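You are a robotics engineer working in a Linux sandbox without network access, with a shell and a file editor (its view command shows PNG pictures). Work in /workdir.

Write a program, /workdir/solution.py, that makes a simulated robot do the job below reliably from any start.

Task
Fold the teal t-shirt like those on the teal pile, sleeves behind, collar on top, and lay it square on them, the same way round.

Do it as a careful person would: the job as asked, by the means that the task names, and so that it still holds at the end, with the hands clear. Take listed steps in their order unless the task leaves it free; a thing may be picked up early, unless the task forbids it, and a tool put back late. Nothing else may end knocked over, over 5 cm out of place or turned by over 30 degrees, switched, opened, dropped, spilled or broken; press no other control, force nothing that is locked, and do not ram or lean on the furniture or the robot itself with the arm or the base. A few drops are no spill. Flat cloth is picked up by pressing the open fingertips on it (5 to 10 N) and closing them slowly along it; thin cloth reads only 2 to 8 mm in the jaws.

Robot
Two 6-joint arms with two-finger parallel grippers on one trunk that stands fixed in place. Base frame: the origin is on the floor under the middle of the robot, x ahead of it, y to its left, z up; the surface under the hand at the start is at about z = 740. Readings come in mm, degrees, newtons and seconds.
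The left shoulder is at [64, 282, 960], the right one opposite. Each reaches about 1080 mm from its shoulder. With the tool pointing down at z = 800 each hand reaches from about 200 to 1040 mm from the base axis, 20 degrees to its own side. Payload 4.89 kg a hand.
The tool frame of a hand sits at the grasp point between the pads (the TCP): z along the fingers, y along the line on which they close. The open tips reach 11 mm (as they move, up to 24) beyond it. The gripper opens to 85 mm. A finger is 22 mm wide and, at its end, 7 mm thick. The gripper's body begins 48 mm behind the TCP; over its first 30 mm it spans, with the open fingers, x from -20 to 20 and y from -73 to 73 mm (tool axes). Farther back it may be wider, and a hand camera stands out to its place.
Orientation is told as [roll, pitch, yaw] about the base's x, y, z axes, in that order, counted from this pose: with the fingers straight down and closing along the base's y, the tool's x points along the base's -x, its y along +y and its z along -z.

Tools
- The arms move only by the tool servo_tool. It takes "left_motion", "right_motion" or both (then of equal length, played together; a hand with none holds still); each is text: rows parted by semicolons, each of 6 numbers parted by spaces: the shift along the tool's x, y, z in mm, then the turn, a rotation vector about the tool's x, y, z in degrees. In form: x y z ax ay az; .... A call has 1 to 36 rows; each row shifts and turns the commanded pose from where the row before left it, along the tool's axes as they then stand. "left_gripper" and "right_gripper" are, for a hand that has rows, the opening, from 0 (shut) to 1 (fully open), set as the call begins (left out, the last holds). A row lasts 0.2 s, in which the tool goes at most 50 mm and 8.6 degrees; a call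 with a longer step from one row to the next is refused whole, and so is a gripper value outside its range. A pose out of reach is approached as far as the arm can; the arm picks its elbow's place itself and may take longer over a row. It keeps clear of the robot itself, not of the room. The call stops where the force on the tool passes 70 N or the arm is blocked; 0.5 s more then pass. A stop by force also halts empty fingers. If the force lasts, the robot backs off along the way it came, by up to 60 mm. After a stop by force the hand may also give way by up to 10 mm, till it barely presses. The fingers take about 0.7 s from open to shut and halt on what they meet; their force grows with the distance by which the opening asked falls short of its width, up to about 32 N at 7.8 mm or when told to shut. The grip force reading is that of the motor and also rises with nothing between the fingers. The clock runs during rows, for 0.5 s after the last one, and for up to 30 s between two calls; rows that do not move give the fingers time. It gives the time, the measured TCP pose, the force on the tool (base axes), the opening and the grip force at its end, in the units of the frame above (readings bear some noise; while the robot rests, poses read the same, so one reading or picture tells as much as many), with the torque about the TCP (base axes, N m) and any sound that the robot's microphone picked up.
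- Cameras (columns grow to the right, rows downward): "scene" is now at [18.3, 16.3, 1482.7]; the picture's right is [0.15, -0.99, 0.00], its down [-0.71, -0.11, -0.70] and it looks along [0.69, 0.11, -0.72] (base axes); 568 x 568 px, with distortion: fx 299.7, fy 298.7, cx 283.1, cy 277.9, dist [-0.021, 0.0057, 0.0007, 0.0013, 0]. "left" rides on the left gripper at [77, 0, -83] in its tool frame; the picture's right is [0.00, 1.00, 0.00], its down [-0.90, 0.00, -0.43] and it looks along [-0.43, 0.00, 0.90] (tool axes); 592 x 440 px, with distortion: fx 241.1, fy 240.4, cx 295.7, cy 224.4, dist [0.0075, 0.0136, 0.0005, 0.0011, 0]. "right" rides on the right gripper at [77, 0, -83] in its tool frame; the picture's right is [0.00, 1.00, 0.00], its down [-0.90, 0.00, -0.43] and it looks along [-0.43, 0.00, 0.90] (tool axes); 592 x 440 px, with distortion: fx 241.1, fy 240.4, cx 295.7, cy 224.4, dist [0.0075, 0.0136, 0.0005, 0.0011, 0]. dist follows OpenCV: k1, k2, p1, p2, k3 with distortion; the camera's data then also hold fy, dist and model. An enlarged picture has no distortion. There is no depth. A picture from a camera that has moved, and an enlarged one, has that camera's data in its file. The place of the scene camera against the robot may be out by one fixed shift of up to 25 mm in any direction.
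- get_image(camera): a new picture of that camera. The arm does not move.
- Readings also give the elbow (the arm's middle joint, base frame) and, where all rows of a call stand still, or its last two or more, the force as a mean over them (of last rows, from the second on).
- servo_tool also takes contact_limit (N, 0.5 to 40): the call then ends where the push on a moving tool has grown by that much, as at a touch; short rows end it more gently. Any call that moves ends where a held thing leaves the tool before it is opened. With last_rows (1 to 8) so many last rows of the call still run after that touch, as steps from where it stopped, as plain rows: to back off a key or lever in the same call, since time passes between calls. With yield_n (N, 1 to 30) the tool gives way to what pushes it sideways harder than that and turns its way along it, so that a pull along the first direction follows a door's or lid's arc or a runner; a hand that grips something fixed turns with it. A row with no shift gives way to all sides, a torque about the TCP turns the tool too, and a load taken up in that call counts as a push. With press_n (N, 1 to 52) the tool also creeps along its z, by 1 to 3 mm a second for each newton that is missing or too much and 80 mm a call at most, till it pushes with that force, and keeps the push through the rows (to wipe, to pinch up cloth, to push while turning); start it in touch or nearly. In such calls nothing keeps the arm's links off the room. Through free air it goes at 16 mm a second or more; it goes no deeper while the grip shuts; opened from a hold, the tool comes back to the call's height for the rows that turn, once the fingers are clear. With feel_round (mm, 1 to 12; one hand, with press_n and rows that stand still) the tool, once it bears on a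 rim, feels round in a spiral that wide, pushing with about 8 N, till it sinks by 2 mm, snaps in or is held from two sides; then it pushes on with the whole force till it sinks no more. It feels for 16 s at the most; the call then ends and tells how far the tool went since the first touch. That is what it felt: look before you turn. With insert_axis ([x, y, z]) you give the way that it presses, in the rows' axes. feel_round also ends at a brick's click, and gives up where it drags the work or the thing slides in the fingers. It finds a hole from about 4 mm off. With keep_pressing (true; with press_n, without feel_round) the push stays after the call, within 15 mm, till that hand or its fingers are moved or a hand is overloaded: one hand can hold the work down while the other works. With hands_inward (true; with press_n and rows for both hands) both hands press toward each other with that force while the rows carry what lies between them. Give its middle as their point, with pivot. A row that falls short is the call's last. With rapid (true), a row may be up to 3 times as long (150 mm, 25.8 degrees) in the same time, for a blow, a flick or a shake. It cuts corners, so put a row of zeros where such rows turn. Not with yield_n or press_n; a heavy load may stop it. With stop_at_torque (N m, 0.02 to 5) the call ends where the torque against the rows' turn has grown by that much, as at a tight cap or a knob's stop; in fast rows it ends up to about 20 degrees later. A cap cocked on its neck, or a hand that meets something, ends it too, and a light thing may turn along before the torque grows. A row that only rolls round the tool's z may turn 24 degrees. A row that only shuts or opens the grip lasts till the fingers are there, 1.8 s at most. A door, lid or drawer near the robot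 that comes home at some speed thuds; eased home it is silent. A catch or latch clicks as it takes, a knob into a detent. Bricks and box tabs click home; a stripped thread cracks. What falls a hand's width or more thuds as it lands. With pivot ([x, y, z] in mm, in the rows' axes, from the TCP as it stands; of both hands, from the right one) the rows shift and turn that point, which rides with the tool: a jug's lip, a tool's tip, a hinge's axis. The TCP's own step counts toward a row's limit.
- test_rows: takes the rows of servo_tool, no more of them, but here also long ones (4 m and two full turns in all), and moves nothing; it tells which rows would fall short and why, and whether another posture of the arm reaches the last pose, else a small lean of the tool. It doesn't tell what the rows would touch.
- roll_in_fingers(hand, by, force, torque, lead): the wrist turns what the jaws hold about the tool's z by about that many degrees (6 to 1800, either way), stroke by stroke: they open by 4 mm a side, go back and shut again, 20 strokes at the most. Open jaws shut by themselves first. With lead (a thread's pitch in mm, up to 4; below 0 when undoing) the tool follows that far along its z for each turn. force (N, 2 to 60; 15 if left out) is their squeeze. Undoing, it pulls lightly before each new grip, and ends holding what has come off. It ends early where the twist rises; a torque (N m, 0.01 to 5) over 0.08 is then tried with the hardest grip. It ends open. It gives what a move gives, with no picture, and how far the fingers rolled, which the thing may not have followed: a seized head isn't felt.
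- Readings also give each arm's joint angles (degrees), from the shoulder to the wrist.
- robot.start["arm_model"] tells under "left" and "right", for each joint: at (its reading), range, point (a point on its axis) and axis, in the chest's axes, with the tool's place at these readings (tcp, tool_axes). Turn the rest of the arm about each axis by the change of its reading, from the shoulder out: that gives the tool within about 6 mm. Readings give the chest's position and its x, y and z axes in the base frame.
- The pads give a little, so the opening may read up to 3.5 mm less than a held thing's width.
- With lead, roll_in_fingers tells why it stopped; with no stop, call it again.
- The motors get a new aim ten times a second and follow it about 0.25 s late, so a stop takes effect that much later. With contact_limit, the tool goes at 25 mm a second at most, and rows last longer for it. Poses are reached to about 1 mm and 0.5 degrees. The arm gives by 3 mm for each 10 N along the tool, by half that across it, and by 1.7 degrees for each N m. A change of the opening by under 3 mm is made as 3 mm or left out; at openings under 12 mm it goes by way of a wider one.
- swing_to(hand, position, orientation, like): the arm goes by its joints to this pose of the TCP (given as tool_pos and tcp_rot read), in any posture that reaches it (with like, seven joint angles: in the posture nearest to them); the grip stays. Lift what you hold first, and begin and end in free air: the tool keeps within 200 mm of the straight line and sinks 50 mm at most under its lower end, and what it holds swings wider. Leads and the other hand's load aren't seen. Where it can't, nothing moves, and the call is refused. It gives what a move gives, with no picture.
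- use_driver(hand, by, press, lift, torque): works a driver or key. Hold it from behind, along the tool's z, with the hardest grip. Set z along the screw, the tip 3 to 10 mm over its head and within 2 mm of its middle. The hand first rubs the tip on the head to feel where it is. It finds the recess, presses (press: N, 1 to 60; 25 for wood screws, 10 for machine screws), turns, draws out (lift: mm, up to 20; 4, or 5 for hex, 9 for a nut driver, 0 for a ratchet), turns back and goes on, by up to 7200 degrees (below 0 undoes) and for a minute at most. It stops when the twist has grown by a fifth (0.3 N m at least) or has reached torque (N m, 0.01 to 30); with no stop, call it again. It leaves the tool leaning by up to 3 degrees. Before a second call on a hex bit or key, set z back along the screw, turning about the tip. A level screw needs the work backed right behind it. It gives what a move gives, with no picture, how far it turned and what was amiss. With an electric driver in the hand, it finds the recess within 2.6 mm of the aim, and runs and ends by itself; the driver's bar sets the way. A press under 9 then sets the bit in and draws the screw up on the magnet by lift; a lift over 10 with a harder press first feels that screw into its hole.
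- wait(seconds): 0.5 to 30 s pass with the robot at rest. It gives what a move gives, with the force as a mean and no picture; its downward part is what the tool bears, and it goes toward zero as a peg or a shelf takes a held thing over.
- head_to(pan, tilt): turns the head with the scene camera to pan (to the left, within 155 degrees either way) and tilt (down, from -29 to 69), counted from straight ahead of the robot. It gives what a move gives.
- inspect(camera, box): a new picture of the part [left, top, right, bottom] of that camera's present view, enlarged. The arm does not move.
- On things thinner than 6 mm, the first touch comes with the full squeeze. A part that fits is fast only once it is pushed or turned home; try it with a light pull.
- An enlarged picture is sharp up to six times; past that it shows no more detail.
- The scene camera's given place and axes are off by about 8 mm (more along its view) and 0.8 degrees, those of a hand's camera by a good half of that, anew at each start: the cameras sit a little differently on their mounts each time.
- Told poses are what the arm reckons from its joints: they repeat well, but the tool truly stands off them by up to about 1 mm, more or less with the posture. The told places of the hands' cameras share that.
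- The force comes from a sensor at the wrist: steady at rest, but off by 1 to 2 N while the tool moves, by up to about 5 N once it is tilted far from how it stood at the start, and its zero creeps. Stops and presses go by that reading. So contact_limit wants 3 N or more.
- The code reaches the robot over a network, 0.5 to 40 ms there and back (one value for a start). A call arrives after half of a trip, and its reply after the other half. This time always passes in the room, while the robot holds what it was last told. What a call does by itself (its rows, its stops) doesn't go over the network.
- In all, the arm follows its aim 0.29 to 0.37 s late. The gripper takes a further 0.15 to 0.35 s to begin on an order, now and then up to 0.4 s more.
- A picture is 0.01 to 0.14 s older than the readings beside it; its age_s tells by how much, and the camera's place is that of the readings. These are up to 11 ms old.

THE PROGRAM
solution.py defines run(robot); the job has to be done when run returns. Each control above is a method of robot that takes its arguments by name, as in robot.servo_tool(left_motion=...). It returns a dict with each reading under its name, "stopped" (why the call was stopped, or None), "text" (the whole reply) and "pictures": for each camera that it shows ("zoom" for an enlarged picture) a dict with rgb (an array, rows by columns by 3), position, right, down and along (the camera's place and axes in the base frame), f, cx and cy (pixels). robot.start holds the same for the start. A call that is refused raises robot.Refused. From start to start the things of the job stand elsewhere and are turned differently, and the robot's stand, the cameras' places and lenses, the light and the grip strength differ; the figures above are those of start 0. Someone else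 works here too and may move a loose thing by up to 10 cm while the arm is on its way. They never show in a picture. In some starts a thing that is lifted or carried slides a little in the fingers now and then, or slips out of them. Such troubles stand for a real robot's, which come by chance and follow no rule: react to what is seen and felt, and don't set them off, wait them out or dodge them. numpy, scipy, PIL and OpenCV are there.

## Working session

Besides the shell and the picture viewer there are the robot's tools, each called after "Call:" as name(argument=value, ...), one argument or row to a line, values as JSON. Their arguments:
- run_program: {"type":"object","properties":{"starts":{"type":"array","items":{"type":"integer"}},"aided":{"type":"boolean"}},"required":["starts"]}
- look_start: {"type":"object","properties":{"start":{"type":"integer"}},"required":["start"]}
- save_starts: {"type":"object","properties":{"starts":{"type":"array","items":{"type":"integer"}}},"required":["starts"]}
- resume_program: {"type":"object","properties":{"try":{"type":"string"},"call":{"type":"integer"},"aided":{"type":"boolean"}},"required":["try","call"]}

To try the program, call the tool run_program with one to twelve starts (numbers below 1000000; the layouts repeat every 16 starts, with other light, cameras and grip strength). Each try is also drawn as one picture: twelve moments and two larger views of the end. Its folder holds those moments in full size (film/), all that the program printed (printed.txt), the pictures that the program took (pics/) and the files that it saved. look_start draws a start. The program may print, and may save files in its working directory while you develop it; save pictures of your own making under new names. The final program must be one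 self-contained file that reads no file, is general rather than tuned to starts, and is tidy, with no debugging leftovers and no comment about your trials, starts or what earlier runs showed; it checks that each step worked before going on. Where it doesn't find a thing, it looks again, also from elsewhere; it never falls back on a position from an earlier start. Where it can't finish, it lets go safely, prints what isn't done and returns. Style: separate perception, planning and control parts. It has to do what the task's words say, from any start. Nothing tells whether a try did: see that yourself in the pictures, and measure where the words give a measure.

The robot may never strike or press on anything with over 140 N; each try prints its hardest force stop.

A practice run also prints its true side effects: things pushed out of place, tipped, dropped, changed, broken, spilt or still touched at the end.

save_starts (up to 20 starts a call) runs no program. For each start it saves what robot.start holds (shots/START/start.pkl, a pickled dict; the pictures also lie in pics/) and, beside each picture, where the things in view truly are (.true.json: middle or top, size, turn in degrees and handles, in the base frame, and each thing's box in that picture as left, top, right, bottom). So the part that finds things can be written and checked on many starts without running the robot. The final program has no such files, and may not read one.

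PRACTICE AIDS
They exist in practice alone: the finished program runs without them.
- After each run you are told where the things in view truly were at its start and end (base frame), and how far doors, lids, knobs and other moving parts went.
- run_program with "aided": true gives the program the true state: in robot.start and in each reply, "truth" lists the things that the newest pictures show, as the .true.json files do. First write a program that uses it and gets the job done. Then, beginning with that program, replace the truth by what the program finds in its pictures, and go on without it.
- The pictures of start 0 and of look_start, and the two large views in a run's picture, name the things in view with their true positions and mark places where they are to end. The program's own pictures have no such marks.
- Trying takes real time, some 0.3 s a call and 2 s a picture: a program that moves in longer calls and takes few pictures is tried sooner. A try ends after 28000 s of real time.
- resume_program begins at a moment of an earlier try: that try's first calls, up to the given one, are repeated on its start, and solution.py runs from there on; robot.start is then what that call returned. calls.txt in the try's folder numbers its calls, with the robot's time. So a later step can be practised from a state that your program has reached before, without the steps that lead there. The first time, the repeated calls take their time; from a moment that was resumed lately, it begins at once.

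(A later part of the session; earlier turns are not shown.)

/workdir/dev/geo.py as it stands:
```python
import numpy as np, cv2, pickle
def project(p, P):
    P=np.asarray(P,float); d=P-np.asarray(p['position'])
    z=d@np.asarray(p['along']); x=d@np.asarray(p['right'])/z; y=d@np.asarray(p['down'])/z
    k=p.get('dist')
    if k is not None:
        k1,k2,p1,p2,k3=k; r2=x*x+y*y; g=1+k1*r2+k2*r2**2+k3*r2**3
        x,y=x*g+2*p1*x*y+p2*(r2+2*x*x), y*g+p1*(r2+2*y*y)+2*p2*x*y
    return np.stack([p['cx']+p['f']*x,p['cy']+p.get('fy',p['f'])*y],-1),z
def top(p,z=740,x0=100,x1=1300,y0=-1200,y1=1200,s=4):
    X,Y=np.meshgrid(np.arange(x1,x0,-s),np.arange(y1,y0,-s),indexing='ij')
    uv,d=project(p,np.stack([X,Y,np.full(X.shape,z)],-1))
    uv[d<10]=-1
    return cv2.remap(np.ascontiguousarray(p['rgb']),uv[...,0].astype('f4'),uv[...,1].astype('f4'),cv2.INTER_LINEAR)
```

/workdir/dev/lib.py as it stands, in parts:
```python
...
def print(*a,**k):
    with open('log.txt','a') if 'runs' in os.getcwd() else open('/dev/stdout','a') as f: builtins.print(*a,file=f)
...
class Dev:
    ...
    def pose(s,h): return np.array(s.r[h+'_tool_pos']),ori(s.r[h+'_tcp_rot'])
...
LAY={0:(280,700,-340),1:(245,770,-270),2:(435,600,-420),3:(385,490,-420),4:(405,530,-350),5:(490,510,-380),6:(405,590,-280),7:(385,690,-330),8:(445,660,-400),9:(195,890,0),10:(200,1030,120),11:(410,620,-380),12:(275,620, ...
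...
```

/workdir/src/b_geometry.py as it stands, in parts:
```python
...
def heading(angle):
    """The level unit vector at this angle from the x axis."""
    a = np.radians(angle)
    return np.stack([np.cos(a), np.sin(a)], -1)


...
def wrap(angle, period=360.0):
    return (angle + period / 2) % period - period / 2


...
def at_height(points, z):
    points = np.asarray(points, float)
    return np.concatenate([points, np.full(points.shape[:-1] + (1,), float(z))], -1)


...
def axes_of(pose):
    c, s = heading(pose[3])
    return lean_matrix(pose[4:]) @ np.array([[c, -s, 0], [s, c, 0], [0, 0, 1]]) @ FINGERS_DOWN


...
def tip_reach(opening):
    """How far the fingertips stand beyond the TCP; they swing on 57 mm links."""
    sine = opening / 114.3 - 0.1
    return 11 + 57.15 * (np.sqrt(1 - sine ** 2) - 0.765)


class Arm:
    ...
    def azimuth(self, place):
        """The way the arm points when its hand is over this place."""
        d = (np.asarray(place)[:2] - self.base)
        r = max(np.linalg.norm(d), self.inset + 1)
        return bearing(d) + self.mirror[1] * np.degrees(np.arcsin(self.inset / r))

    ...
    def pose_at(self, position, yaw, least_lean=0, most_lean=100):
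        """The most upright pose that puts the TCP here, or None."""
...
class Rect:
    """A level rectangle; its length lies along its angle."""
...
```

```bash
cd /workdir; cat > src/c_perception.py <<'E'
# ----------------------------------------------------------------------------------------
# Perception: cameras, colours, table and pile
# ----------------------------------------------------------------------------------------

CELL = 2.0


class Camera:
    """A picture with its geometry. A mending is [base shift, mount shift, mount turn]."""

    def __init__(self, picture, mending=None):
        self.picture = picture
        self.rgb = np.ascontiguousarray(picture["rgb"])
        self.axes = np.stack([picture["right"], picture["down"], picture["along"]], 1).astype(float)
        self.position = np.array(picture["position"], float)
        if mending is not None:
            self.position += mending[:3] + self.axes @ mending[3:6]
            self.axes = self.axes @ cv2.Rodrigues(np.radians(mending[6:]))[0]
        self.focal = np.array([picture["f"], picture.get("fy", picture["f"])], float)
        self.middle = np.array([picture["cx"], picture["cy"]], float)
        self.dist = np.array(picture["dist"], float) if picture.get("dist") is not None else np.zeros(5)

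    def project(self, points):
        p = (np.asarray(points, float) - self.position) @ self.axes
        depth = np.maximum(p[..., 2], 1e-3)
        x, y = np.clip(p[..., 0] / depth, -2, 2), np.clip(p[..., 1] / depth, -2, 2)
        k1, k2, p1, p2, k3 = self.dist
        r2 = x * x + y * y
        gain = 1 + r2 * (k1 + r2 * (k2 + r2 * k3))
        bent = np.stack([x * gain + 2 * p1 * x * y + p2 * (r2 + 2 * x * x),
                         y * gain + p1 * (r2 + 2 * y * y) + 2 * p2 * x * y], -1)
        return self.middle + self.focal * bent

    def sample(self, image, points):
        """The image's values at a grid of points in the room, and which of them are in view."""
        uv = self.project(points).astype(np.float32)
        height, width = image.shape[:2]
        seen = (uv[..., 0] > 1) & (uv[..., 0] < width - 2) & (uv[..., 1] > 1) & (uv[..., 1] < height - 2)
        return cv2.remap(image, uv[..., 0], uv[..., 1], cv2.INTER_LINEAR, borderMode=cv2.BORDER_REPLICATE), seen

    def cast(self, points, z):
        """Where the lines of sight through these points meet the level plane at z."""
        d = np.asarray(points, float) - self.position
        return (self.position + d * ((z - self.position[2]) / d[..., 2:]))[..., :2]

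    def box_round(self, points, border):
        uv = self.project(points)
        size = np.array(self.rgb.shape[1::-1])
        low, high = np.clip(uv.min(0) - border, 0, size - 24), np.clip(uv.max(0) + border, 24, size)
        return [int(v) for v in (*low, *high)]


def white_of(rgb):
    """The colour of the light, from the bright and nearly grey parts of a picture."""
    c = rgb[::3, ::3].reshape(-1, 3).astype(np.float32)
    grey = c[(np.ptp(c, axis=1) < 0.16 * c.max(1)) & (c.max(1) < 253)]
    if len(grey) < 50:
        return np.ones(3, np.float32)
    white = np.median(grey[grey[:, 1] >= np.percentile(grey[:, 1], 70)], 0)
    return white / white[1]


def balanced(rgb):
    return cv2.GaussianBlur(rgb.astype(np.float32), (0, 0), 0.8) / white_of(rgb) + 3


def is_teal(colour):
    r, g, b = np.moveaxis(colour, -1, 0)
    return (g - r > 0.115 * (g + r)) & (b - g < 0.5 * (g - r)) & (b > r) & (g > 20)


def is_orange(colour):
    r, g, b = np.moveaxis(colour, -1, 0)
    return (r - b > 0.22 * (r + b)) & (g > b * 1.25) & (r > 45)


def disc(radius):
    n = 2 * int(round(radius / CELL)) + 1
    return cv2.getStructuringElement(cv2.MORPH_ELLIPSE, (n, n))


def opened(mask, radius):
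    return cv2.morphologyEx(mask.astype(np.uint8), cv2.MORPH_OPEN, disc(radius)) > 0


def grown(mask, radius):
    return cv2.dilate(mask.astype(np.uint8), disc(radius)) > 0


def blobs(mask, least_area):
    """The connected parts of a mask, largest first."""
    _, label, stats, _ = cv2.connectedComponentsWithStats(mask.astype(np.uint8))
    area = stats[1:, cv2.CC_STAT_AREA] * CELL ** 2
    return [label == i + 1 for i in np.argsort(-area) if area[i] >= least_area]


class PlaneView:
    """A picture resampled on a grid in a plane; masks are indexed [first axis, second axis]."""

    def __init__(self, camera, low, high, to_room):
        self.camera = camera
        self.low = np.array(low, float)
        spans = [np.arange(a, b, CELL) for a, b in zip(low, high)]
        self.grid = np.stack(np.meshgrid(*spans, indexing="ij"), -1)
        self.colour, self.seen = camera.sample(balanced(camera.rgb), to_room(self.grid))
        self.teal = is_teal(self.colour) & self.seen
        self.orange = is_orange(self.colour) & self.seen

    @classmethod
    def level(cls, camera, low, high, z):
        return cls(camera, low, high, lambda grid: at_height(grid, z))

    def cloth(self):
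        """Teal cloth together with the print on it."""
        teal = opened(self.teal, 3)
        both = (teal | (self.orange & grown(teal, 14))).astype(np.uint8)
        both = cv2.morphologyEx(both, cv2.MORPH_CLOSE, disc(4)) > 0
        holes = ndimage.binary_fill_holes(both) & ~both
        return both | (holes & ~grown(opened(holes, 22), 22))

    def inside(self, polygon):
        mask = np.zeros(self.seen.shape, np.uint8)
        cells = np.round((np.asarray(polygon) - self.low) / CELL * 8).astype(np.int32)
        return cv2.fillPoly(mask, [cells[:, ::-1].copy()], 1, shift=3) > 0

    def outline(self, mask):
        found, _ = cv2.findContours(mask.astype(np.uint8), cv2.RETR_EXTERNAL, cv2.CHAIN_APPROX_NONE)
        return self.low + CELL * max(found, key=len)[:, 0, ::-1]

    def value_at(self, image, points):
        cells = np.moveaxis((np.asarray(points) - self.low) / CELL, -1, 0)
        return ndimage.map_coordinates(image, cells, order=1, mode="nearest")

    def chest_print(self, mask):
        """The points of the orange and of the white part of the print on this cloth."""
        inner = ~grown(~mask, 8)
        orange = self.orange & mask
        if orange.sum() < 40:
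            return np.zeros((0, 2)), np.zeros((0, 2))
        r, g, b = np.moveaxis(self.colour, -1, 0)
        cloth_red = np.median(r[mask & self.teal])
        white = inner & ~self.teal & (r > 1.7 * cloth_red) & (b > 0.93 * r) & (b > 0.95 * g) & ~grown(orange, 6)
        return self.grid[orange], self.grid[white & grown(orange, 70)]


def find_table(view, seed):
    """The table top's bounds (low, high), searched outward from a point on it."""
    shade = cv2.GaussianBlur(np.log(view.colour[..., 1]), (0, 0), 1.5)
    usable = ~grown(~view.seen, 8) & ~grown(view.cloth(), 25)
    seed = np.round((seed - view.low) / CELL).astype(int)
    bounds = [[max(s - 110, 0), s + 110] for s in seed]
    for axis in (0, 1, 0):
        step = np.abs(np.roll(shade, 4, axis) - np.roll(shade, -4, axis)) > 0.09
        low, high = bounds[1 - axis]
        band = slice(low + 15, high - 15)
        edge, valid = [m[:, band] if axis == 0 else m[band].T for m in (step & usable, usable)]
        stop = (edge.sum(1) > 0.7 * valid.sum(1)) & (valid.sum(1) > 25)
        sight = (view.seen[:, band] if axis == 0 else view.seen[band].T).mean(1)
        stop |= sight < 0.15
        stop[[0, -1]] = True
        lines = np.flatnonzero(stop)
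        bounds[axis] = [lines[lines < seed[axis]].max() - 3, lines[lines > seed[axis]].min() + 3]
    low, high = view.low + CELL * np.array(bounds).T
    return low, high


def box_shadow(camera, rect, bottom, top, z, grow=0.0):
    """The outline that a box hides on the level plane at z."""
    corners = rect.corners(grow)
    cast = camera.cast(np.vstack([at_height(corners, bottom), at_height(corners, top)]), z)
    return cv2.convexHull(cast.astype(np.float32))[:, 0]


def fit_box(view, mask, z, bottom, top):
    """The rectangle of a box between two heights whose shadow at z is this mask, and the misfit."""
    outline = view.outline(mask)[::3]
    (cx, cy), (a, b), angle = cv2.minAreaRect(outline.astype(np.float32))
    guess = [cx, cy, angle, a, b] if a > b else [cx, cy, angle + 90, b, a]

    def gaps(p):
        hull = box_shadow(view.camera, Rect(p[:2], *p[2:]), bottom, top, z).astype(float)
        along = np.roll(hull, -1, 0) - hull
        normal = along[:, ::-1] * [1, -1] / np.linalg.norm(along, axis=1, keepdims=True)
        gap = (outline @ normal.T - (hull * normal).sum(1)).max(1)
        return np.where(gap > 0, 2 * gap, gap)

    fit = optimize.least_squares(gaps, guess, loss="soft_l1", f_scale=3.0, diff_step=None,
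                                 jac=lambda p: np.stack([(gaps(p + d) - gaps(p - d)) / 0.4
                                                         for d in 0.2 * np.eye(5)], 1), max_nfev=25)
    return Rect(fit.x[:2], *fit.x[2:]), float(np.mean(np.abs(fit.fun)))


def find_pile(view, z, bottom, top):
    """The pile's rectangle, its angle pointing to the collar; None if no neat pile is in view."""
    best = None
    for mask in blobs(view.cloth(), 40000):
        orange, white = view.chest_print(mask)
        if len(orange) < 150 or len(white) < 20 or (grown(mask, 6) & ~view.seen).any():
            continue
        rect, misfit = fit_box(view, mask, z, bottom, top)
        if heading(rect.angle) @ (orange.mean(0) - white.mean(0)) < 0:
            rect.angle += 180
        rect.angle = wrap(rect.angle)
        if misfit < 7 and (best is None or misfit < best[0]):
            best = misfit, rect
    return best and best[1]


def find_fingertips(camera, pose):
    """The pixel at which the tips of the shut fingers show, or None."""
    axes = axes_of(pose)
    tip = pose[:3] + tip_reach(0) * axes[:, 2]
    block = np.array([[x, y, z] for x in (-11, 11) for y in (-7, 7) for z in (-22, 0)], float)
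    told = camera.project(tip)
    scale = camera.focal[0] / np.linalg.norm(tip - camera.position)
    half = int(28 * scale)

    def stamp(points):
        hull = cv2.convexHull(np.round(8 * (camera.project(tip + points @ axes.T) - told + half)).astype(np.int32))
        return cv2.fillConvexPoly(np.zeros((2 * half + 1,) * 2, np.uint8), hull, 1, shift=3).astype(np.float32)

    fingers = stamp(block)
    rest = stamp(block * [1, 1.6, 1] - [0, 0, 25])
    around = cv2.dilate(fingers, np.ones((3, 3), np.uint8), iterations=max(int(5 * scale), 1))
    around *= (1 - fingers) * (1 - rest)
    green = balanced(camera.rgb)[..., 1]
    dark = np.clip((0.62 - green / np.percentile(green, 80)) * 8 + 0.5, 0, 1).astype(np.float32)
    score = cv2.filter2D(dark, -1, fingers / fingers.sum() - around / around.sum())
    row, column = np.unravel_index(np.argmax(score), score.shape)
    pixel = np.array([column, row], float)
    return pixel if score[row, column] > 0.7 and np.linalg.norm(pixel - told) < 55 * scale else None


def fit_mending(sightings):
    """The scene camera's mending from (picture, point in the room, pixel) triples."""
    spread = np.array([14.0] * 3 + [7.0] * 3 + [0.7] * 3)

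    def misses(mending):
        out = [mending / spread]
        for picture, point, pixel in sightings:
            camera = Camera(picture, mending)
            out.append((camera.project(point) - pixel) * np.linalg.norm(point - camera.position) / camera.focal)
        return np.concatenate(out)

    return optimize.least_squares(misses, np.zeros(9), loss="soft_l1", f_scale=2.0).x


E
cat > dev/load.py <<'E'
import glob,types,sys,pickle,numpy as np,cv2
def source(): return ''.join(open(f).read() for f in sorted(glob.glob('/workdir/src/*.py')))
def load(text=None):
    m=types.ModuleType('S'); sys.modules['S']=m; text=text or source()
    import linecache; linecache.cache['<S>']=(len(text),None,text.splitlines(True),'<S>')
    exec(compile(text,'<S>','exec'),m.__dict__); return m
def show(view,gain=1.0): return np.ascontiguousarray(np.clip(view.colour*gain*view.seen[...,None],0,255).astype('u1')[::-1,::-1,::-1])
def pix(view,pts):
    c=(np.asarray(pts,float)-view.low)/2.0; H,W=view.seen.shape
    return np.stack([W-1-c[...,1],H-1-c[...,0]],-1)
def poly(im,view,pts,col,closed=True,th=1): cv2.polylines(im,[np.round(pix(view,pts)*4).astype('i4')],closed,col,th,cv2.LINE_AA,2)
def dot(im,view,p,col,r=4): cv2.circle(im,tuple(int(v) for v in pix(view,p)),r,col,-1)
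def tile(ims,cols,size=None):
    if size: ims=[cv2.resize(i,None,fx=size/i.shape[1],fy=size/i.shape[1],interpolation=cv2.INTER_AREA) for i in ims]
    H=max(i.shape[0] for i in ims); W=max(i.shape[1] for i in ims)
    S=np.zeros((H*((len(ims)+cols-1)//cols),W*cols,3),np.uint8)
    for i,im in enumerate(ims): S[i//cols*H:i//cols*H+im.shape[0],i%cols*W:i%cols*W+im.shape[1]]=im
    return S
E
cd dev; python3 - <<'E'
from load import *
import json,time
from lib import LAY
S=load()
for s in range(32):
    d=pickle.load(open(f'../shots/{s}/start.pkl','rb')); t0=time.time()
    v=S.PlaneView.level(S.Camera(d['pictures']['scene']),(100,-1200),(1400,1200),740)
    b=S.blobs(v.cloth(),15000); seed=np.mean([v.grid[m].mean(0) for m in b[:2]],0)
    lo,hi=S.find_table(v,seed); p=S.find_pile(v,740,740,779)
    tr=[t for t in json.load(open(f'../shots/{s}/pics/000_scene.true.json'))['things'] if t['name'].startswith('folded')]
    print(s,len(b),lo-[LAY[s%16][0],LAY[s%16][1]-1500],hi-[LAY[s%16][0]+750,LAY[s%16][1]],None if p is None else (np.round(p.centre-(tr[0]['centre'][:2] if tr else 0)),round(p.angle-(tr[0]['yaw']+90 if tr else 0)),round(p.length),round(p.width)),'%.1fs'%(time.time()-t0))
a=S.Arm('left',d['arm_model']['left'],np.array(d['chest position'])); print(a.__dict__)
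a=S.Arm('right',d['arm_model']['right'],np.array(d['chest position'])); print(a.inset,a.base,a.pose_at([900,-100,1300],0),a.azimuth([655,-304]))
E
```

```text
0 2 [10.  4.] [-4. -2.] None 0.4s
1 2 [  9. -50.] [27. -2.] None 0.3s
2 2 [  5. -20.] [-3. -8.] None 0.3s
3 2 [ 13. -10.] [13.  2.] None 0.2s
4 2 [ -7. -26.] [-1. -8.] None 0.3s
5 2 [ 12. -20.] [20.  4.] None 0.3s
6 2 [  9. -14.] [17.  8.] None 0.3s
7 2 [13. 10.] [7. 2.] None 0.3s
8 2 [ 13. -20.] [21.  0.] None 0.4s
9 2 [-7. 68.] [-7. -8.] None 0.5s
10 2 [ -6. -16.] [ -2. 168.] (array([-8.,  4.]), -1, 340, 277) 0.5s
11 2 [  0. -20.] [ 8. -2.] None 0.5s
12 2 [9. 6.] [-3.  6.] None 0.5s
13 2 [ 6. -2.] [ 4. -4.] None 0.4s
14 2 [  0. -10.] [-4. -4.] (array([-19.,   9.]), -2, 335, 271) 0.5s
15 2 [  1. -18.] [15.  0.] None 0.5s
16 2 [ 38. -68.] [70. -2.] None 0.5s
17 2 [  7. -48.] [  7. -32.] None 0.5s
18 2 [  5. -32.] [ -7. -38.] None 0.4s
19 2 [  7. -14.] [13. -6.] None 0.5s
20 2 [-15. -10.] [-9. 20.] None 0.6s
21 2 [ 10. -58.] [ 14. -42.] None 0.4s
22 2 [-31. -14.] [-37. -12.] None 0.5s
23 2 [17.  2.] [7. 6.] None 0.4s
24 2 [ 11. -34.] [ 17. -22.] None 0.4s
25 2 [-95. 156.] [-17. 308.] (array([-17., -27.]), -2, 336, 279) 0.4s
26 2 [ -4. -62.] [ 30. 168.] (array([1., 9.]), -1, 350, 283) 0.3s
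27 2 [-10. -26.] [-10. -12.] None 0.3s
28 2 [   9. -320.] [-11.   8.] None 0.3s
29 2 [-4.  2.] [-10.   8.] None 0.3s
30 2 [ -4. -14.] [-14. -12.] (array([-16.,  -2.]), -1, 331, 271) 0.3s
31 2 [ 9. -6.] [  3. -14.] None 0.3s
{'mirror': array([1., 1., 1.]), 'root': array([ 59.9, 420.2, 960. ]), 'base': array([ 59.9, 420.2]), 'upper': np.float64(425.01355110449407), 'fore': np.float64(391.9839678352338), 'wrist': np.float64(99.97621254562301), 'tool': np.float64(242.04013117659517), 'inset': np.float64(133.96986000000004), 'limits': array([[ -89.,  106.],
       [   8.,  158.],
       [ -60.,  267.],
       [-164.,  164.],
       [-169.,  169.]])}
133.96108999999998 [  59.9 -419.8] [ 900.         -100.         1300.            0.           39.08631099
    8.50060547] -1.7540340843050881
```

```bash
cd /workdir; ls; ls src dev runs; wc -l src/* dev/*.py
```

```text
dev
pics
runs
shots
solution.py
src
start0
dev:
__pycache__
geo.py
lib.py
load.py
sheet.py

runs:
002_start0
003_start0
004_start0
004_start6
005_start0
005_start1
005_start11
005_start12
005_start15
005_start2
005_start3
005_start4
005_start5
005_start6
005_start7
005_start8

src:
a_head.py
b_geometry.py
c_perception.py
   22 src/a_head.py
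  154 src/b_geometry.py
  247 src/c_perception.py
   14 dev/geo.py
  113 dev/lib.py
   18 dev/load.py
   11 dev/sheet.py
  579 total
```

```bash
cd /workdir; cat src/a_head.py src/b_geometry.py
```

```text
"""Spread a crumpled t-shirt, fold it like those on the pile and lay it on them.

The parts: geometry, perception (pictures to outlines and poses), planning (outlines to
grasps and paths), control (paths to robot calls) and the job that strings them together.
Lengths are in mm and angles in degrees, in the robot's base frame.
"""
from dataclasses import dataclass

import cv2
import numpy as np
from scipy import ndimage, optimize
from scipy.spatial.transform import Rotation

HANDS = ("left", "right")
SIDE = {"left": 1, "right": -1}
NOMINAL_TABLE_Z = 740.0


class Trouble(Exception):
    """A step went wrong in a way that a new look and a new try may mend."""


# ----------------------------------------------------------------------------------------
# Geometry
# ----------------------------------------------------------------------------------------
# A pose is [x, y, z, yaw, lean_x, lean_y]: the fingers point down, are turned by yaw about
# the vertical and then leaned toward (lean_x, lean_y) by that vector's length.

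FINGERS_DOWN = np.diag([-1.0, 1.0, -1.0])


def heading(angle):
    """The level unit vector at this angle from the x axis."""
    a = np.radians(angle)
    return np.stack([np.cos(a), np.sin(a)], -1)


def bearing(v):
    v = np.asarray(v)
    return np.degrees(np.arctan2(v[..., 1], v[..., 0]))


def wrap(angle, period=360.0):
    return (angle + period / 2) % period - period / 2


def unit(v):
    return v / max(np.linalg.norm(v), 1e-9)


def turned(points, angle):
    c, s = heading(angle)
    return np.asarray(points, float) @ np.array([[c, s], [-s, c]])


def at_height(points, z):
    points = np.asarray(points, float)
    return np.concatenate([points, np.full(points.shape[:-1] + (1,), float(z))], -1)


def lean_matrix(lean):
    return cv2.Rodrigues(np.radians([lean[1], -lean[0], 0.0]))[0]


def axes_of(pose):
    c, s = heading(pose[3])
    return lean_matrix(pose[4:]) @ np.array([[c, -s, 0], [s, c, 0], [0, 0, 1]]) @ FINGERS_DOWN


def pose_of(position, axes, yaw_near):
    lean = unit(axes[:2, 2]) * np.degrees(np.arccos(np.clip(-axes[2, 2], -1, 1)))
    yaw = bearing(-(lean_matrix(lean).T @ axes)[:2, 0])
    return np.array([*position, yaw_near + wrap(yaw - yaw_near), *lean])


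def tip_reach(opening):
    """How far the fingertips stand beyond the TCP; they swing on 57 mm links."""
    sine = opening / 114.3 - 0.1
    return 11 + 57.15 * (np.sqrt(1 - sine ** 2) - 0.765)


class Arm:
    """Reach of one arm in its elbow-up posture. The right arm is worked out mirrored."""

    SLACK = 12.0

    def __init__(self, hand, model, chest):
        self.mirror = np.array([1.0, SIDE[hand], 1.0])
        point = (np.array(model["point"]) + chest) * self.mirror
        axis = np.array(model["axis"]) * self.mirror
        tcp = (np.array(model["tcp"]) + chest) * self.mirror
        out = axis[1] * np.sign(axis[1] @ (point[0] - point[1]))
        forearm_end = point[5] + axis[5] * ((point[6] - point[5]) @ axis[5])
        self.root = np.array([*point[0, :2], point[1, 2]])
        self.base = (self.root * self.mirror)[:2]
        self.upper = np.linalg.norm(np.cross(point[3] - point[1], out))
        self.fore = np.linalg.norm(np.cross(point[4] - point[3], out))
        self.wrist = np.linalg.norm(forearm_end - point[5])
        self.tool = np.linalg.norm(tcp - forearm_end)
        self.inset = (self.root - forearm_end) @ out
        self.limits = np.array(model["range"])[[1, 3, 4, 5, 6]] + [6, -6]

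    def azimuth(self, place):
        """The way the arm points when its hand is over this place."""
        d = (np.asarray(place)[:2] - self.base)
        r = max(np.linalg.norm(d), self.inset + 1)
        return bearing(d) + self.mirror[1] * np.degrees(np.arcsin(self.inset / r))

    def reaches(self, pose):
        axes = axes_of(pose)
        x, z = axes[:, 0] * self.mirror, axes[:, 2] * self.mirror
        w = pose[:3] * self.mirror - self.tool * z - self.root
        r = np.hypot(w[0], w[1])
        if r < self.inset + 70:
            return False
        pan = np.arctan2(w[1], w[0]) + np.arcsin(self.inset / r)
        ahead = np.array([np.cos(pan), np.sin(pan), 0.0])
        out = np.array([-ahead[1], ahead[0], 0.0])
        link = unit(np.cross(z, out))
        w = w - self.wrist * link
        span = np.hypot(w @ ahead, w[2])
        if not 160 < span < self.upper + self.fore - self.SLACK or abs(z @ out) > 0.88:
            return False
        elbow = np.arccos((span ** 2 - self.upper ** 2 - self.fore ** 2) / (2 * self.upper * self.fore))
        lift = np.arctan2(w @ ahead, w[2]) - np.arctan2(self.fore * np.sin(elbow),
                                                       self.upper + self.fore * np.cos(elbow))
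        bend = (np.degrees(lift + elbow - np.arctan2(link @ ahead, link[2])) + 166) % 360 - 76
        roll = np.degrees(np.arctan2(np.cross(link, x) @ z, -link @ x))
        joints = np.array([np.degrees(lift), np.degrees(elbow), bend, 90.0, roll])
        unwound = abs(pose[3] - self.mirror[1] * np.degrees(pan)) < 200
        return unwound and bool(np.all((joints > self.limits[:, 0]) & (joints < self.limits[:, 1])))

    def pose_at(self, position, yaw, least_lean=0, most_lean=100):
        """The most upright pose that puts the TCP here, or None."""
        away = heading(self.azimuth(position))
        for lean in [*range(least_lean, most_lean + 1, 5), -10, -20, -30]:
            pose = np.array([*position, yaw, *(lean * away)])
            if self.reaches(pose):
                return pose
        return None

    def margin(self, places, z):
        """Roughly how far inside the comfortable reach these places lie at height z."""
        r = np.linalg.norm(np.asarray(places) - self.base, axis=-1)
        full = self.upper + self.fore + np.hypot(self.wrist, self.tool) - 2 * self.SLACK
        rise = np.asarray(z, float) - self.root[2]
        outer = np.sqrt(np.maximum(full ** 2 - rise ** 2, 0.0)) + np.minimum(rise, 0) * 0.12
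        return np.minimum(outer - r, r - 300.0)


@dataclass
class Rect:
    """A level rectangle; its length lies along its angle."""

    centre: np.ndarray
    angle: float
    length: float
    width: float

    def place(self, local):
        return self.centre + turned(local, self.angle)

    def local(self, points):
        return turned(np.asarray(points) - self.centre, -self.angle)

    def corners(self, grow=0.0):
        """Front left, front right, back right, back left."""
        a, b = self.length / 2 + grow, self.width / 2 + grow
        return self.place([[a, b], [a, -b], [-a, -b], [-a, b]])

    def depth(self, points):
        """How far inside these points are; below zero outside."""
        over = np.abs(self.local(points)) - [self.length / 2, self.width / 2]
        return -np.linalg.norm(np.maximum(over, 0), axis=-1) - np.minimum(over.max(-1), 0)
```

```bash
cd /workdir; cat src/c_perception.py; cat dev/load.py
```

```text
# ----------------------------------------------------------------------------------------
# Perception: cameras, colours, table and pile
# ----------------------------------------------------------------------------------------

CELL = 2.0


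class Camera:
    """A picture with its geometry. A mending is [base shift, mount shift, mount turn]."""

    def __init__(self, picture, mending=None):
        self.picture = picture
        self.rgb = np.ascontiguousarray(picture["rgb"])
        self.axes = np.stack([picture["right"], picture["down"], picture["along"]], 1).astype(float)
        self.position = np.array(picture["position"], float)
        if mending is not None:
            self.position += mending[:3] + self.axes @ mending[3:6]
            self.axes = self.axes @ cv2.Rodrigues(np.radians(mending[6:]))[0]
        self.focal = np.array([picture["f"], picture.get("fy", picture["f"])], float)
        self.middle = np.array([picture["cx"], picture["cy"]], float)
        self.dist = np.array(picture["dist"], float) if picture.get("dist") is not None else np.zeros(5)

    def project(self, points):
        p = (np.asarray(points, float) - self.position) @ self.axes
        depth = np.maximum(p[..., 2], 1e-3)
        x, y = np.clip(p[..., 0] / depth, -2, 2), np.clip(p[..., 1] / depth, -2, 2)
        k1, k2, p1, p2, k3 = self.dist
        r2 = x * x + y * y
        gain = 1 + r2 * (k1 + r2 * (k2 + r2 * k3))
        bent = np.stack([x * gain + 2 * p1 * x * y + p2 * (r2 + 2 * x * x),
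                         y * gain + p1 * (r2 + 2 * y * y) + 2 * p2 * x * y], -1)
        return self.middle + self.focal * bent

    def sample(self, image, points):
        """The image's values at a grid of points in the room, and which of them are in view."""
        uv = self.project(points).astype(np.float32)
        height, width = image.shape[:2]
        seen = (uv[..., 0] > 1) & (uv[..., 0] < width - 2) & (uv[..., 1] > 1) & (uv[..., 1] < height - 2)
        return cv2.remap(image, uv[..., 0], uv[..., 1], cv2.INTER_LINEAR, borderMode=cv2.BORDER_REPLICATE), seen

    def cast(self, points, z):
        """Where the lines of sight through these points meet the level plane at z."""
        d = np.asarray(points, float) - self.position
        return (self.position + d * ((z - self.position[2]) / d[..., 2:]))[..., :2]

    def box_round(self, points, border):
        uv = self.project(points)
        size = np.array(self.rgb.shape[1::-1])
        low, high = np.clip(uv.min(0) - border, 0, size - 24), np.clip(uv.max(0) + border, 24, size)
        return [int(v) for v in (*low, *high)]


def white_of(rgb):
    """The colour of the light, from the bright and nearly grey parts of a picture."""
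    c = rgb[::3, ::3].reshape(-1, 3).astype(np.float32)
    grey = c[(np.ptp(c, axis=1) < 0.16 * c.max(1)) & (c.max(1) < 253)]
    if len(grey) < 50:
        return np.ones(3, np.float32)
    white = np.median(grey[grey[:, 1] >= np.percentile(grey[:, 1], 70)], 0)
    return white / white[1]


def balanced(rgb):
    return cv2.GaussianBlur(rgb.astype(np.float32), (0, 0), 0.8) / white_of(rgb) + 3


def is_teal(colour):
    r, g, b = np.moveaxis(colour, -1, 0)
    return (g - r > 0.115 * (g + r)) & (b - g < 0.5 * (g - r)) & (b > r) & (g > 20)


def is_orange(colour):
    r, g, b = np.moveaxis(colour, -1, 0)
    return (r - b > 0.22 * (r + b)) & (g > b * 1.25) & (r > 45)


def disc(radius):
    n = 2 * int(round(radius / CELL)) + 1
    return cv2.getStructuringElement(cv2.MORPH_ELLIPSE, (n, n))


def opened(mask, radius):
    return cv2.morphologyEx(mask.astype(np.uint8), cv2.MORPH_OPEN, disc(radius)) > 0


def grown(mask, radius):
    return cv2.dilate(mask.astype(np.uint8), disc(radius)) > 0


def blobs(mask, least_area):
    """The connected parts of a mask, largest first."""
    _, label, stats, _ = cv2.connectedComponentsWithStats(mask.astype(np.uint8))
    area = stats[1:, cv2.CC_STAT_AREA] * CELL ** 2
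    return [label == i + 1 for i in np.argsort(-area) if area[i] >= least_area]


class PlaneView:
    """A picture resampled on a grid in a plane; masks are indexed [first axis, second axis]."""

    def __init__(self, camera, low, high, to_room):
        self.camera = camera
        self.low = np.array(low, float)
        spans = [np.arange(a, b, CELL) for a, b in zip(low, high)]
        self.grid = np.stack(np.meshgrid(*spans, indexing="ij"), -1)
        self.colour, self.seen = camera.sample(balanced(camera.rgb), to_room(self.grid))
        self.teal = is_teal(self.colour) & self.seen
        self.orange = is_orange(self.colour) & self.seen

    @classmethod
    def level(cls, camera, low, high, z):
        return cls(camera, low, high, lambda grid: at_height(grid, z))

    def cloth(self):
        """Teal cloth together with the print on it."""
        teal = opened(self.teal, 3)
        both = (teal | (self.orange & grown(teal, 14))).astype(np.uint8)
        both = cv2.morphologyEx(both, cv2.MORPH_CLOSE, disc(4)) > 0
        holes = ndimage.binary_fill_holes(both) & ~both
        return both | (holes & ~grown(opened(holes, 22), 22))

    def inside(self, polygon):
        mask = np.zeros(self.seen.shape, np.uint8)
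        cells = np.round((np.asarray(polygon) - self.low) / CELL * 8).astype(np.int32)
        return cv2.fillPoly(mask, [cells[:, ::-1].copy()], 1, shift=3) > 0

    def outline(self, mask):
        found, _ = cv2.findContours(mask.astype(np.uint8), cv2.RETR_EXTERNAL, cv2.CHAIN_APPROX_NONE)
        return self.low + CELL * max(found, key=len)[:, 0, ::-1]

    def value_at(self, image, points):
        cells = np.moveaxis((np.asarray(points) - self.low) / CELL, -1, 0)
        return ndimage.map_coordinates(image, cells, order=1, mode="nearest")

    def chest_print(self, mask):
        """The points of the orange and of the white part of the print on this cloth."""
        inner = ~grown(~mask, 8)
        orange = self.orange & mask
        if orange.sum() < 40:
            return np.zeros((0, 2)), np.zeros((0, 2))
        r, g, b = np.moveaxis(self.colour, -1, 0)
        cloth_red = np.median(r[mask & self.teal])
        white = inner & ~self.teal & (r > 1.7 * cloth_red) & (b > 0.93 * r) & (b > 0.95 * g) & ~grown(orange, 6)
        return self.grid[orange], self.grid[white & grown(orange, 70)]


def find_table(view, seed):
    """The table top's bounds (low, high), searched outward from a point on it."""
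    shade = cv2.GaussianBlur(np.log(view.colour[..., 1]), (0, 0), 1.5)
    usable = ~grown(~view.seen, 8) & ~grown(view.cloth(), 25)
    seed = np.round((seed - view.low) / CELL).astype(int)
    bounds = [[max(s - 110, 0), s + 110] for s in seed]
    for axis in (0, 1, 0):
        step = np.abs(np.roll(shade, 4, axis) - np.roll(shade, -4, axis)) > 0.09
        low, high = bounds[1 - axis]
        band = slice(low + 15, high - 15)
        edge, valid = [m[:, band] if axis == 0 else m[band].T for m in (step & usable, usable)]
        stop = (edge.sum(1) > 0.7 * valid.sum(1)) & (valid.sum(1) > 25)
        sight = (view.seen[:, band] if axis == 0 else view.seen[band].T).mean(1)
        stop |= sight < 0.15
        stop[[0, -1]] = True
        lines = np.flatnonzero(stop)
        bounds[axis] = [lines[lines < seed[axis]].max() - 3, lines[lines > seed[axis]].min() + 3]
    low, high = view.low + CELL * np.array(bounds).T
    return low, high


def box_shadow(camera, rect, bottom, top, z, grow=0.0):
    """The outline that a box hides on the level plane at z."""
    corners = rect.corners(grow)
    cast = camera.cast(np.vstack([at_height(corners, bottom), at_height(corners, top)]), z)
    return cv2.convexHull(cast.astype(np.float32))[:, 0]


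def fit_box(view, mask, z, bottom, top):
    """The rectangle of a box between two heights whose shadow at z is this mask, and the misfit."""
    outline = view.outline(mask)[::3]
    (cx, cy), (a, b), angle = cv2.minAreaRect(outline.astype(np.float32))
    guess = [cx, cy, angle, a, b] if a > b else [cx, cy, angle + 90, b, a]

    def gaps(p):
        hull = box_shadow(view.camera, Rect(p[:2], *p[2:]), bottom, top, z).astype(float)
        along = np.roll(hull, -1, 0) - hull
        normal = along[:, ::-1] * [1, -1] / np.linalg.norm(along, axis=1, keepdims=True)
        gap = (outline @ normal.T - (hull * normal).sum(1)).max(1)
        return np.where(gap > 0, 2 * gap, gap)

    fit = optimize.least_squares(gaps, guess, loss="soft_l1", f_scale=3.0, diff_step=None,
                                 jac=lambda p: np.stack([(gaps(p + d) - gaps(p - d)) / 0.4
                                                         for d in 0.2 * np.eye(5)], 1), max_nfev=25)
    return Rect(fit.x[:2], *fit.x[2:]), float(np.mean(np.abs(fit.fun)))


def find_pile(view, z, bottom, top):
    """The pile's rectangle, its angle pointing to the collar; None if no neat pile is in view."""
    best = None
    for mask in blobs(view.cloth(), 40000):
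        orange, white = view.chest_print(mask)
        if len(orange) < 150 or len(white) < 20 or (grown(mask, 6) & ~view.seen).any():
            continue
        rect, misfit = fit_box(view, mask, z, bottom, top)
        if heading(rect.angle) @ (orange.mean(0) - white.mean(0)) < 0:
            rect.angle += 180
        rect.angle = wrap(rect.angle)
        if misfit < 7 and (best is None or misfit < best[0]):
            best = misfit, rect


def find_fingertips(camera, pose):
    """The pixel at which the tips of the shut fingers show, or None."""
    axes = axes_of(pose)
    tip = pose[:3] + tip_reach(0) * axes[:, 2]
    block = np.array([[x, y, z] for x in (-11, 11) for y in (-7, 7) for z in (-22, 0)], float)
    told = camera.project(tip)
    scale = camera.focal[0] / np.linalg.norm(tip - camera.position)
    half = int(28 * scale)

    def stamp(points):
        hull = cv2.convexHull(np.round(8 * (camera.project(tip + points @ axes.T) - told + half)).astype(np.int32))
        return cv2.fillConvexPoly(np.zeros((2 * half + 1,) * 2, np.uint8), hull, 1, shift=3).astype(np.float32)

    fingers = stamp(block)
    rest = stamp(block * [1, 1.6, 1] - [0, 0, 25])
    around = cv2.dilate(fingers, np.ones((3, 3), np.uint8), iterations=max(int(5 * scale), 1))
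    around *= (1 - fingers) * (1 - rest)
    green = balanced(camera.rgb)[..., 1]
    dark = np.clip((0.62 - green / np.percentile(green, 80)) * 8 + 0.5, 0, 1).astype(np.float32)
    score = cv2.filter2D(dark, -1, fingers / fingers.sum() - around / around.sum())
    row, column = np.unravel_index(np.argmax(score), score.shape)
    pixel = np.array([column, row], float)
    return pixel if score[row, column] > 0.7 and np.linalg.norm(pixel - told) < 55 * scale else None


def fit_mending(sightings):
    """The scene camera's mending from (picture, point in the room, pixel) triples."""
    spread = np.array([14.0] * 3 + [7.0] * 3 + [0.7] * 3)

    def misses(mending):
        out = [mending / spread]
        for picture, point, pixel in sightings:
            camera = Camera(picture, mending)
            out.append((camera.project(point) - pixel) * np.linalg.norm(point - camera.position) / camera.focal)
        return np.concatenate(out)

    return optimize.least_squares(misses, np.zeros(9), loss="soft_l1", f_scale=2.0).x


import glob,types,sys,pickle,numpy as np,cv2
def source(): return ''.join(open(f).read() for f in sorted(glob.glob('/workdir/src/*.py')))
def load(text=None):
    m=types.ModuleType('S'); sys.modules['S']=m; text=text or source()
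    import linecache; linecache.cache['<S>']=(len(text),None,text.splitlines(True),'<S>')
    exec(compile(text,'<S>','exec'),m.__dict__); return m
def show(view,gain=1.0): return np.ascontiguousarray(np.clip(view.colour*gain*view.seen[...,None],0,255).astype('u1')[::-1,::-1,::-1])
def pix(view,pts):
    c=(np.asarray(pts,float)-view.low)/2.0; H,W=view.seen.shape
    return np.stack([W-1-c[...,1],H-1-c[...,0]],-1)
def poly(im,view,pts,col,closed=True,th=1): cv2.polylines(im,[np.round(pix(view,pts)*4).astype('i4')],closed,col,th,cv2.LINE_AA,2)
def dot(im,view,p,col,r=4): cv2.circle(im,tuple(int(v) for v in pix(view,p)),r,col,-1)
def tile(ims,cols,size=None):
    if size: ims=[cv2.resize(i,None,fx=size/i.shape[1],fy=size/i.shape[1],interpolation=cv2.INTER_AREA) for i in ims]
    H=max(i.shape[0] for i in ims); W=max(i.shape[1] for i in ims)
    S=np.zeros((H*((len(ims)+cols-1)//cols),W*cols,3),np.uint8)
    for i,im in enumerate(ims): S[i//cols*H:i//cols*H+im.shape[0],i%cols*W:i%cols*W+im.shape[1]]=im
    return S
```

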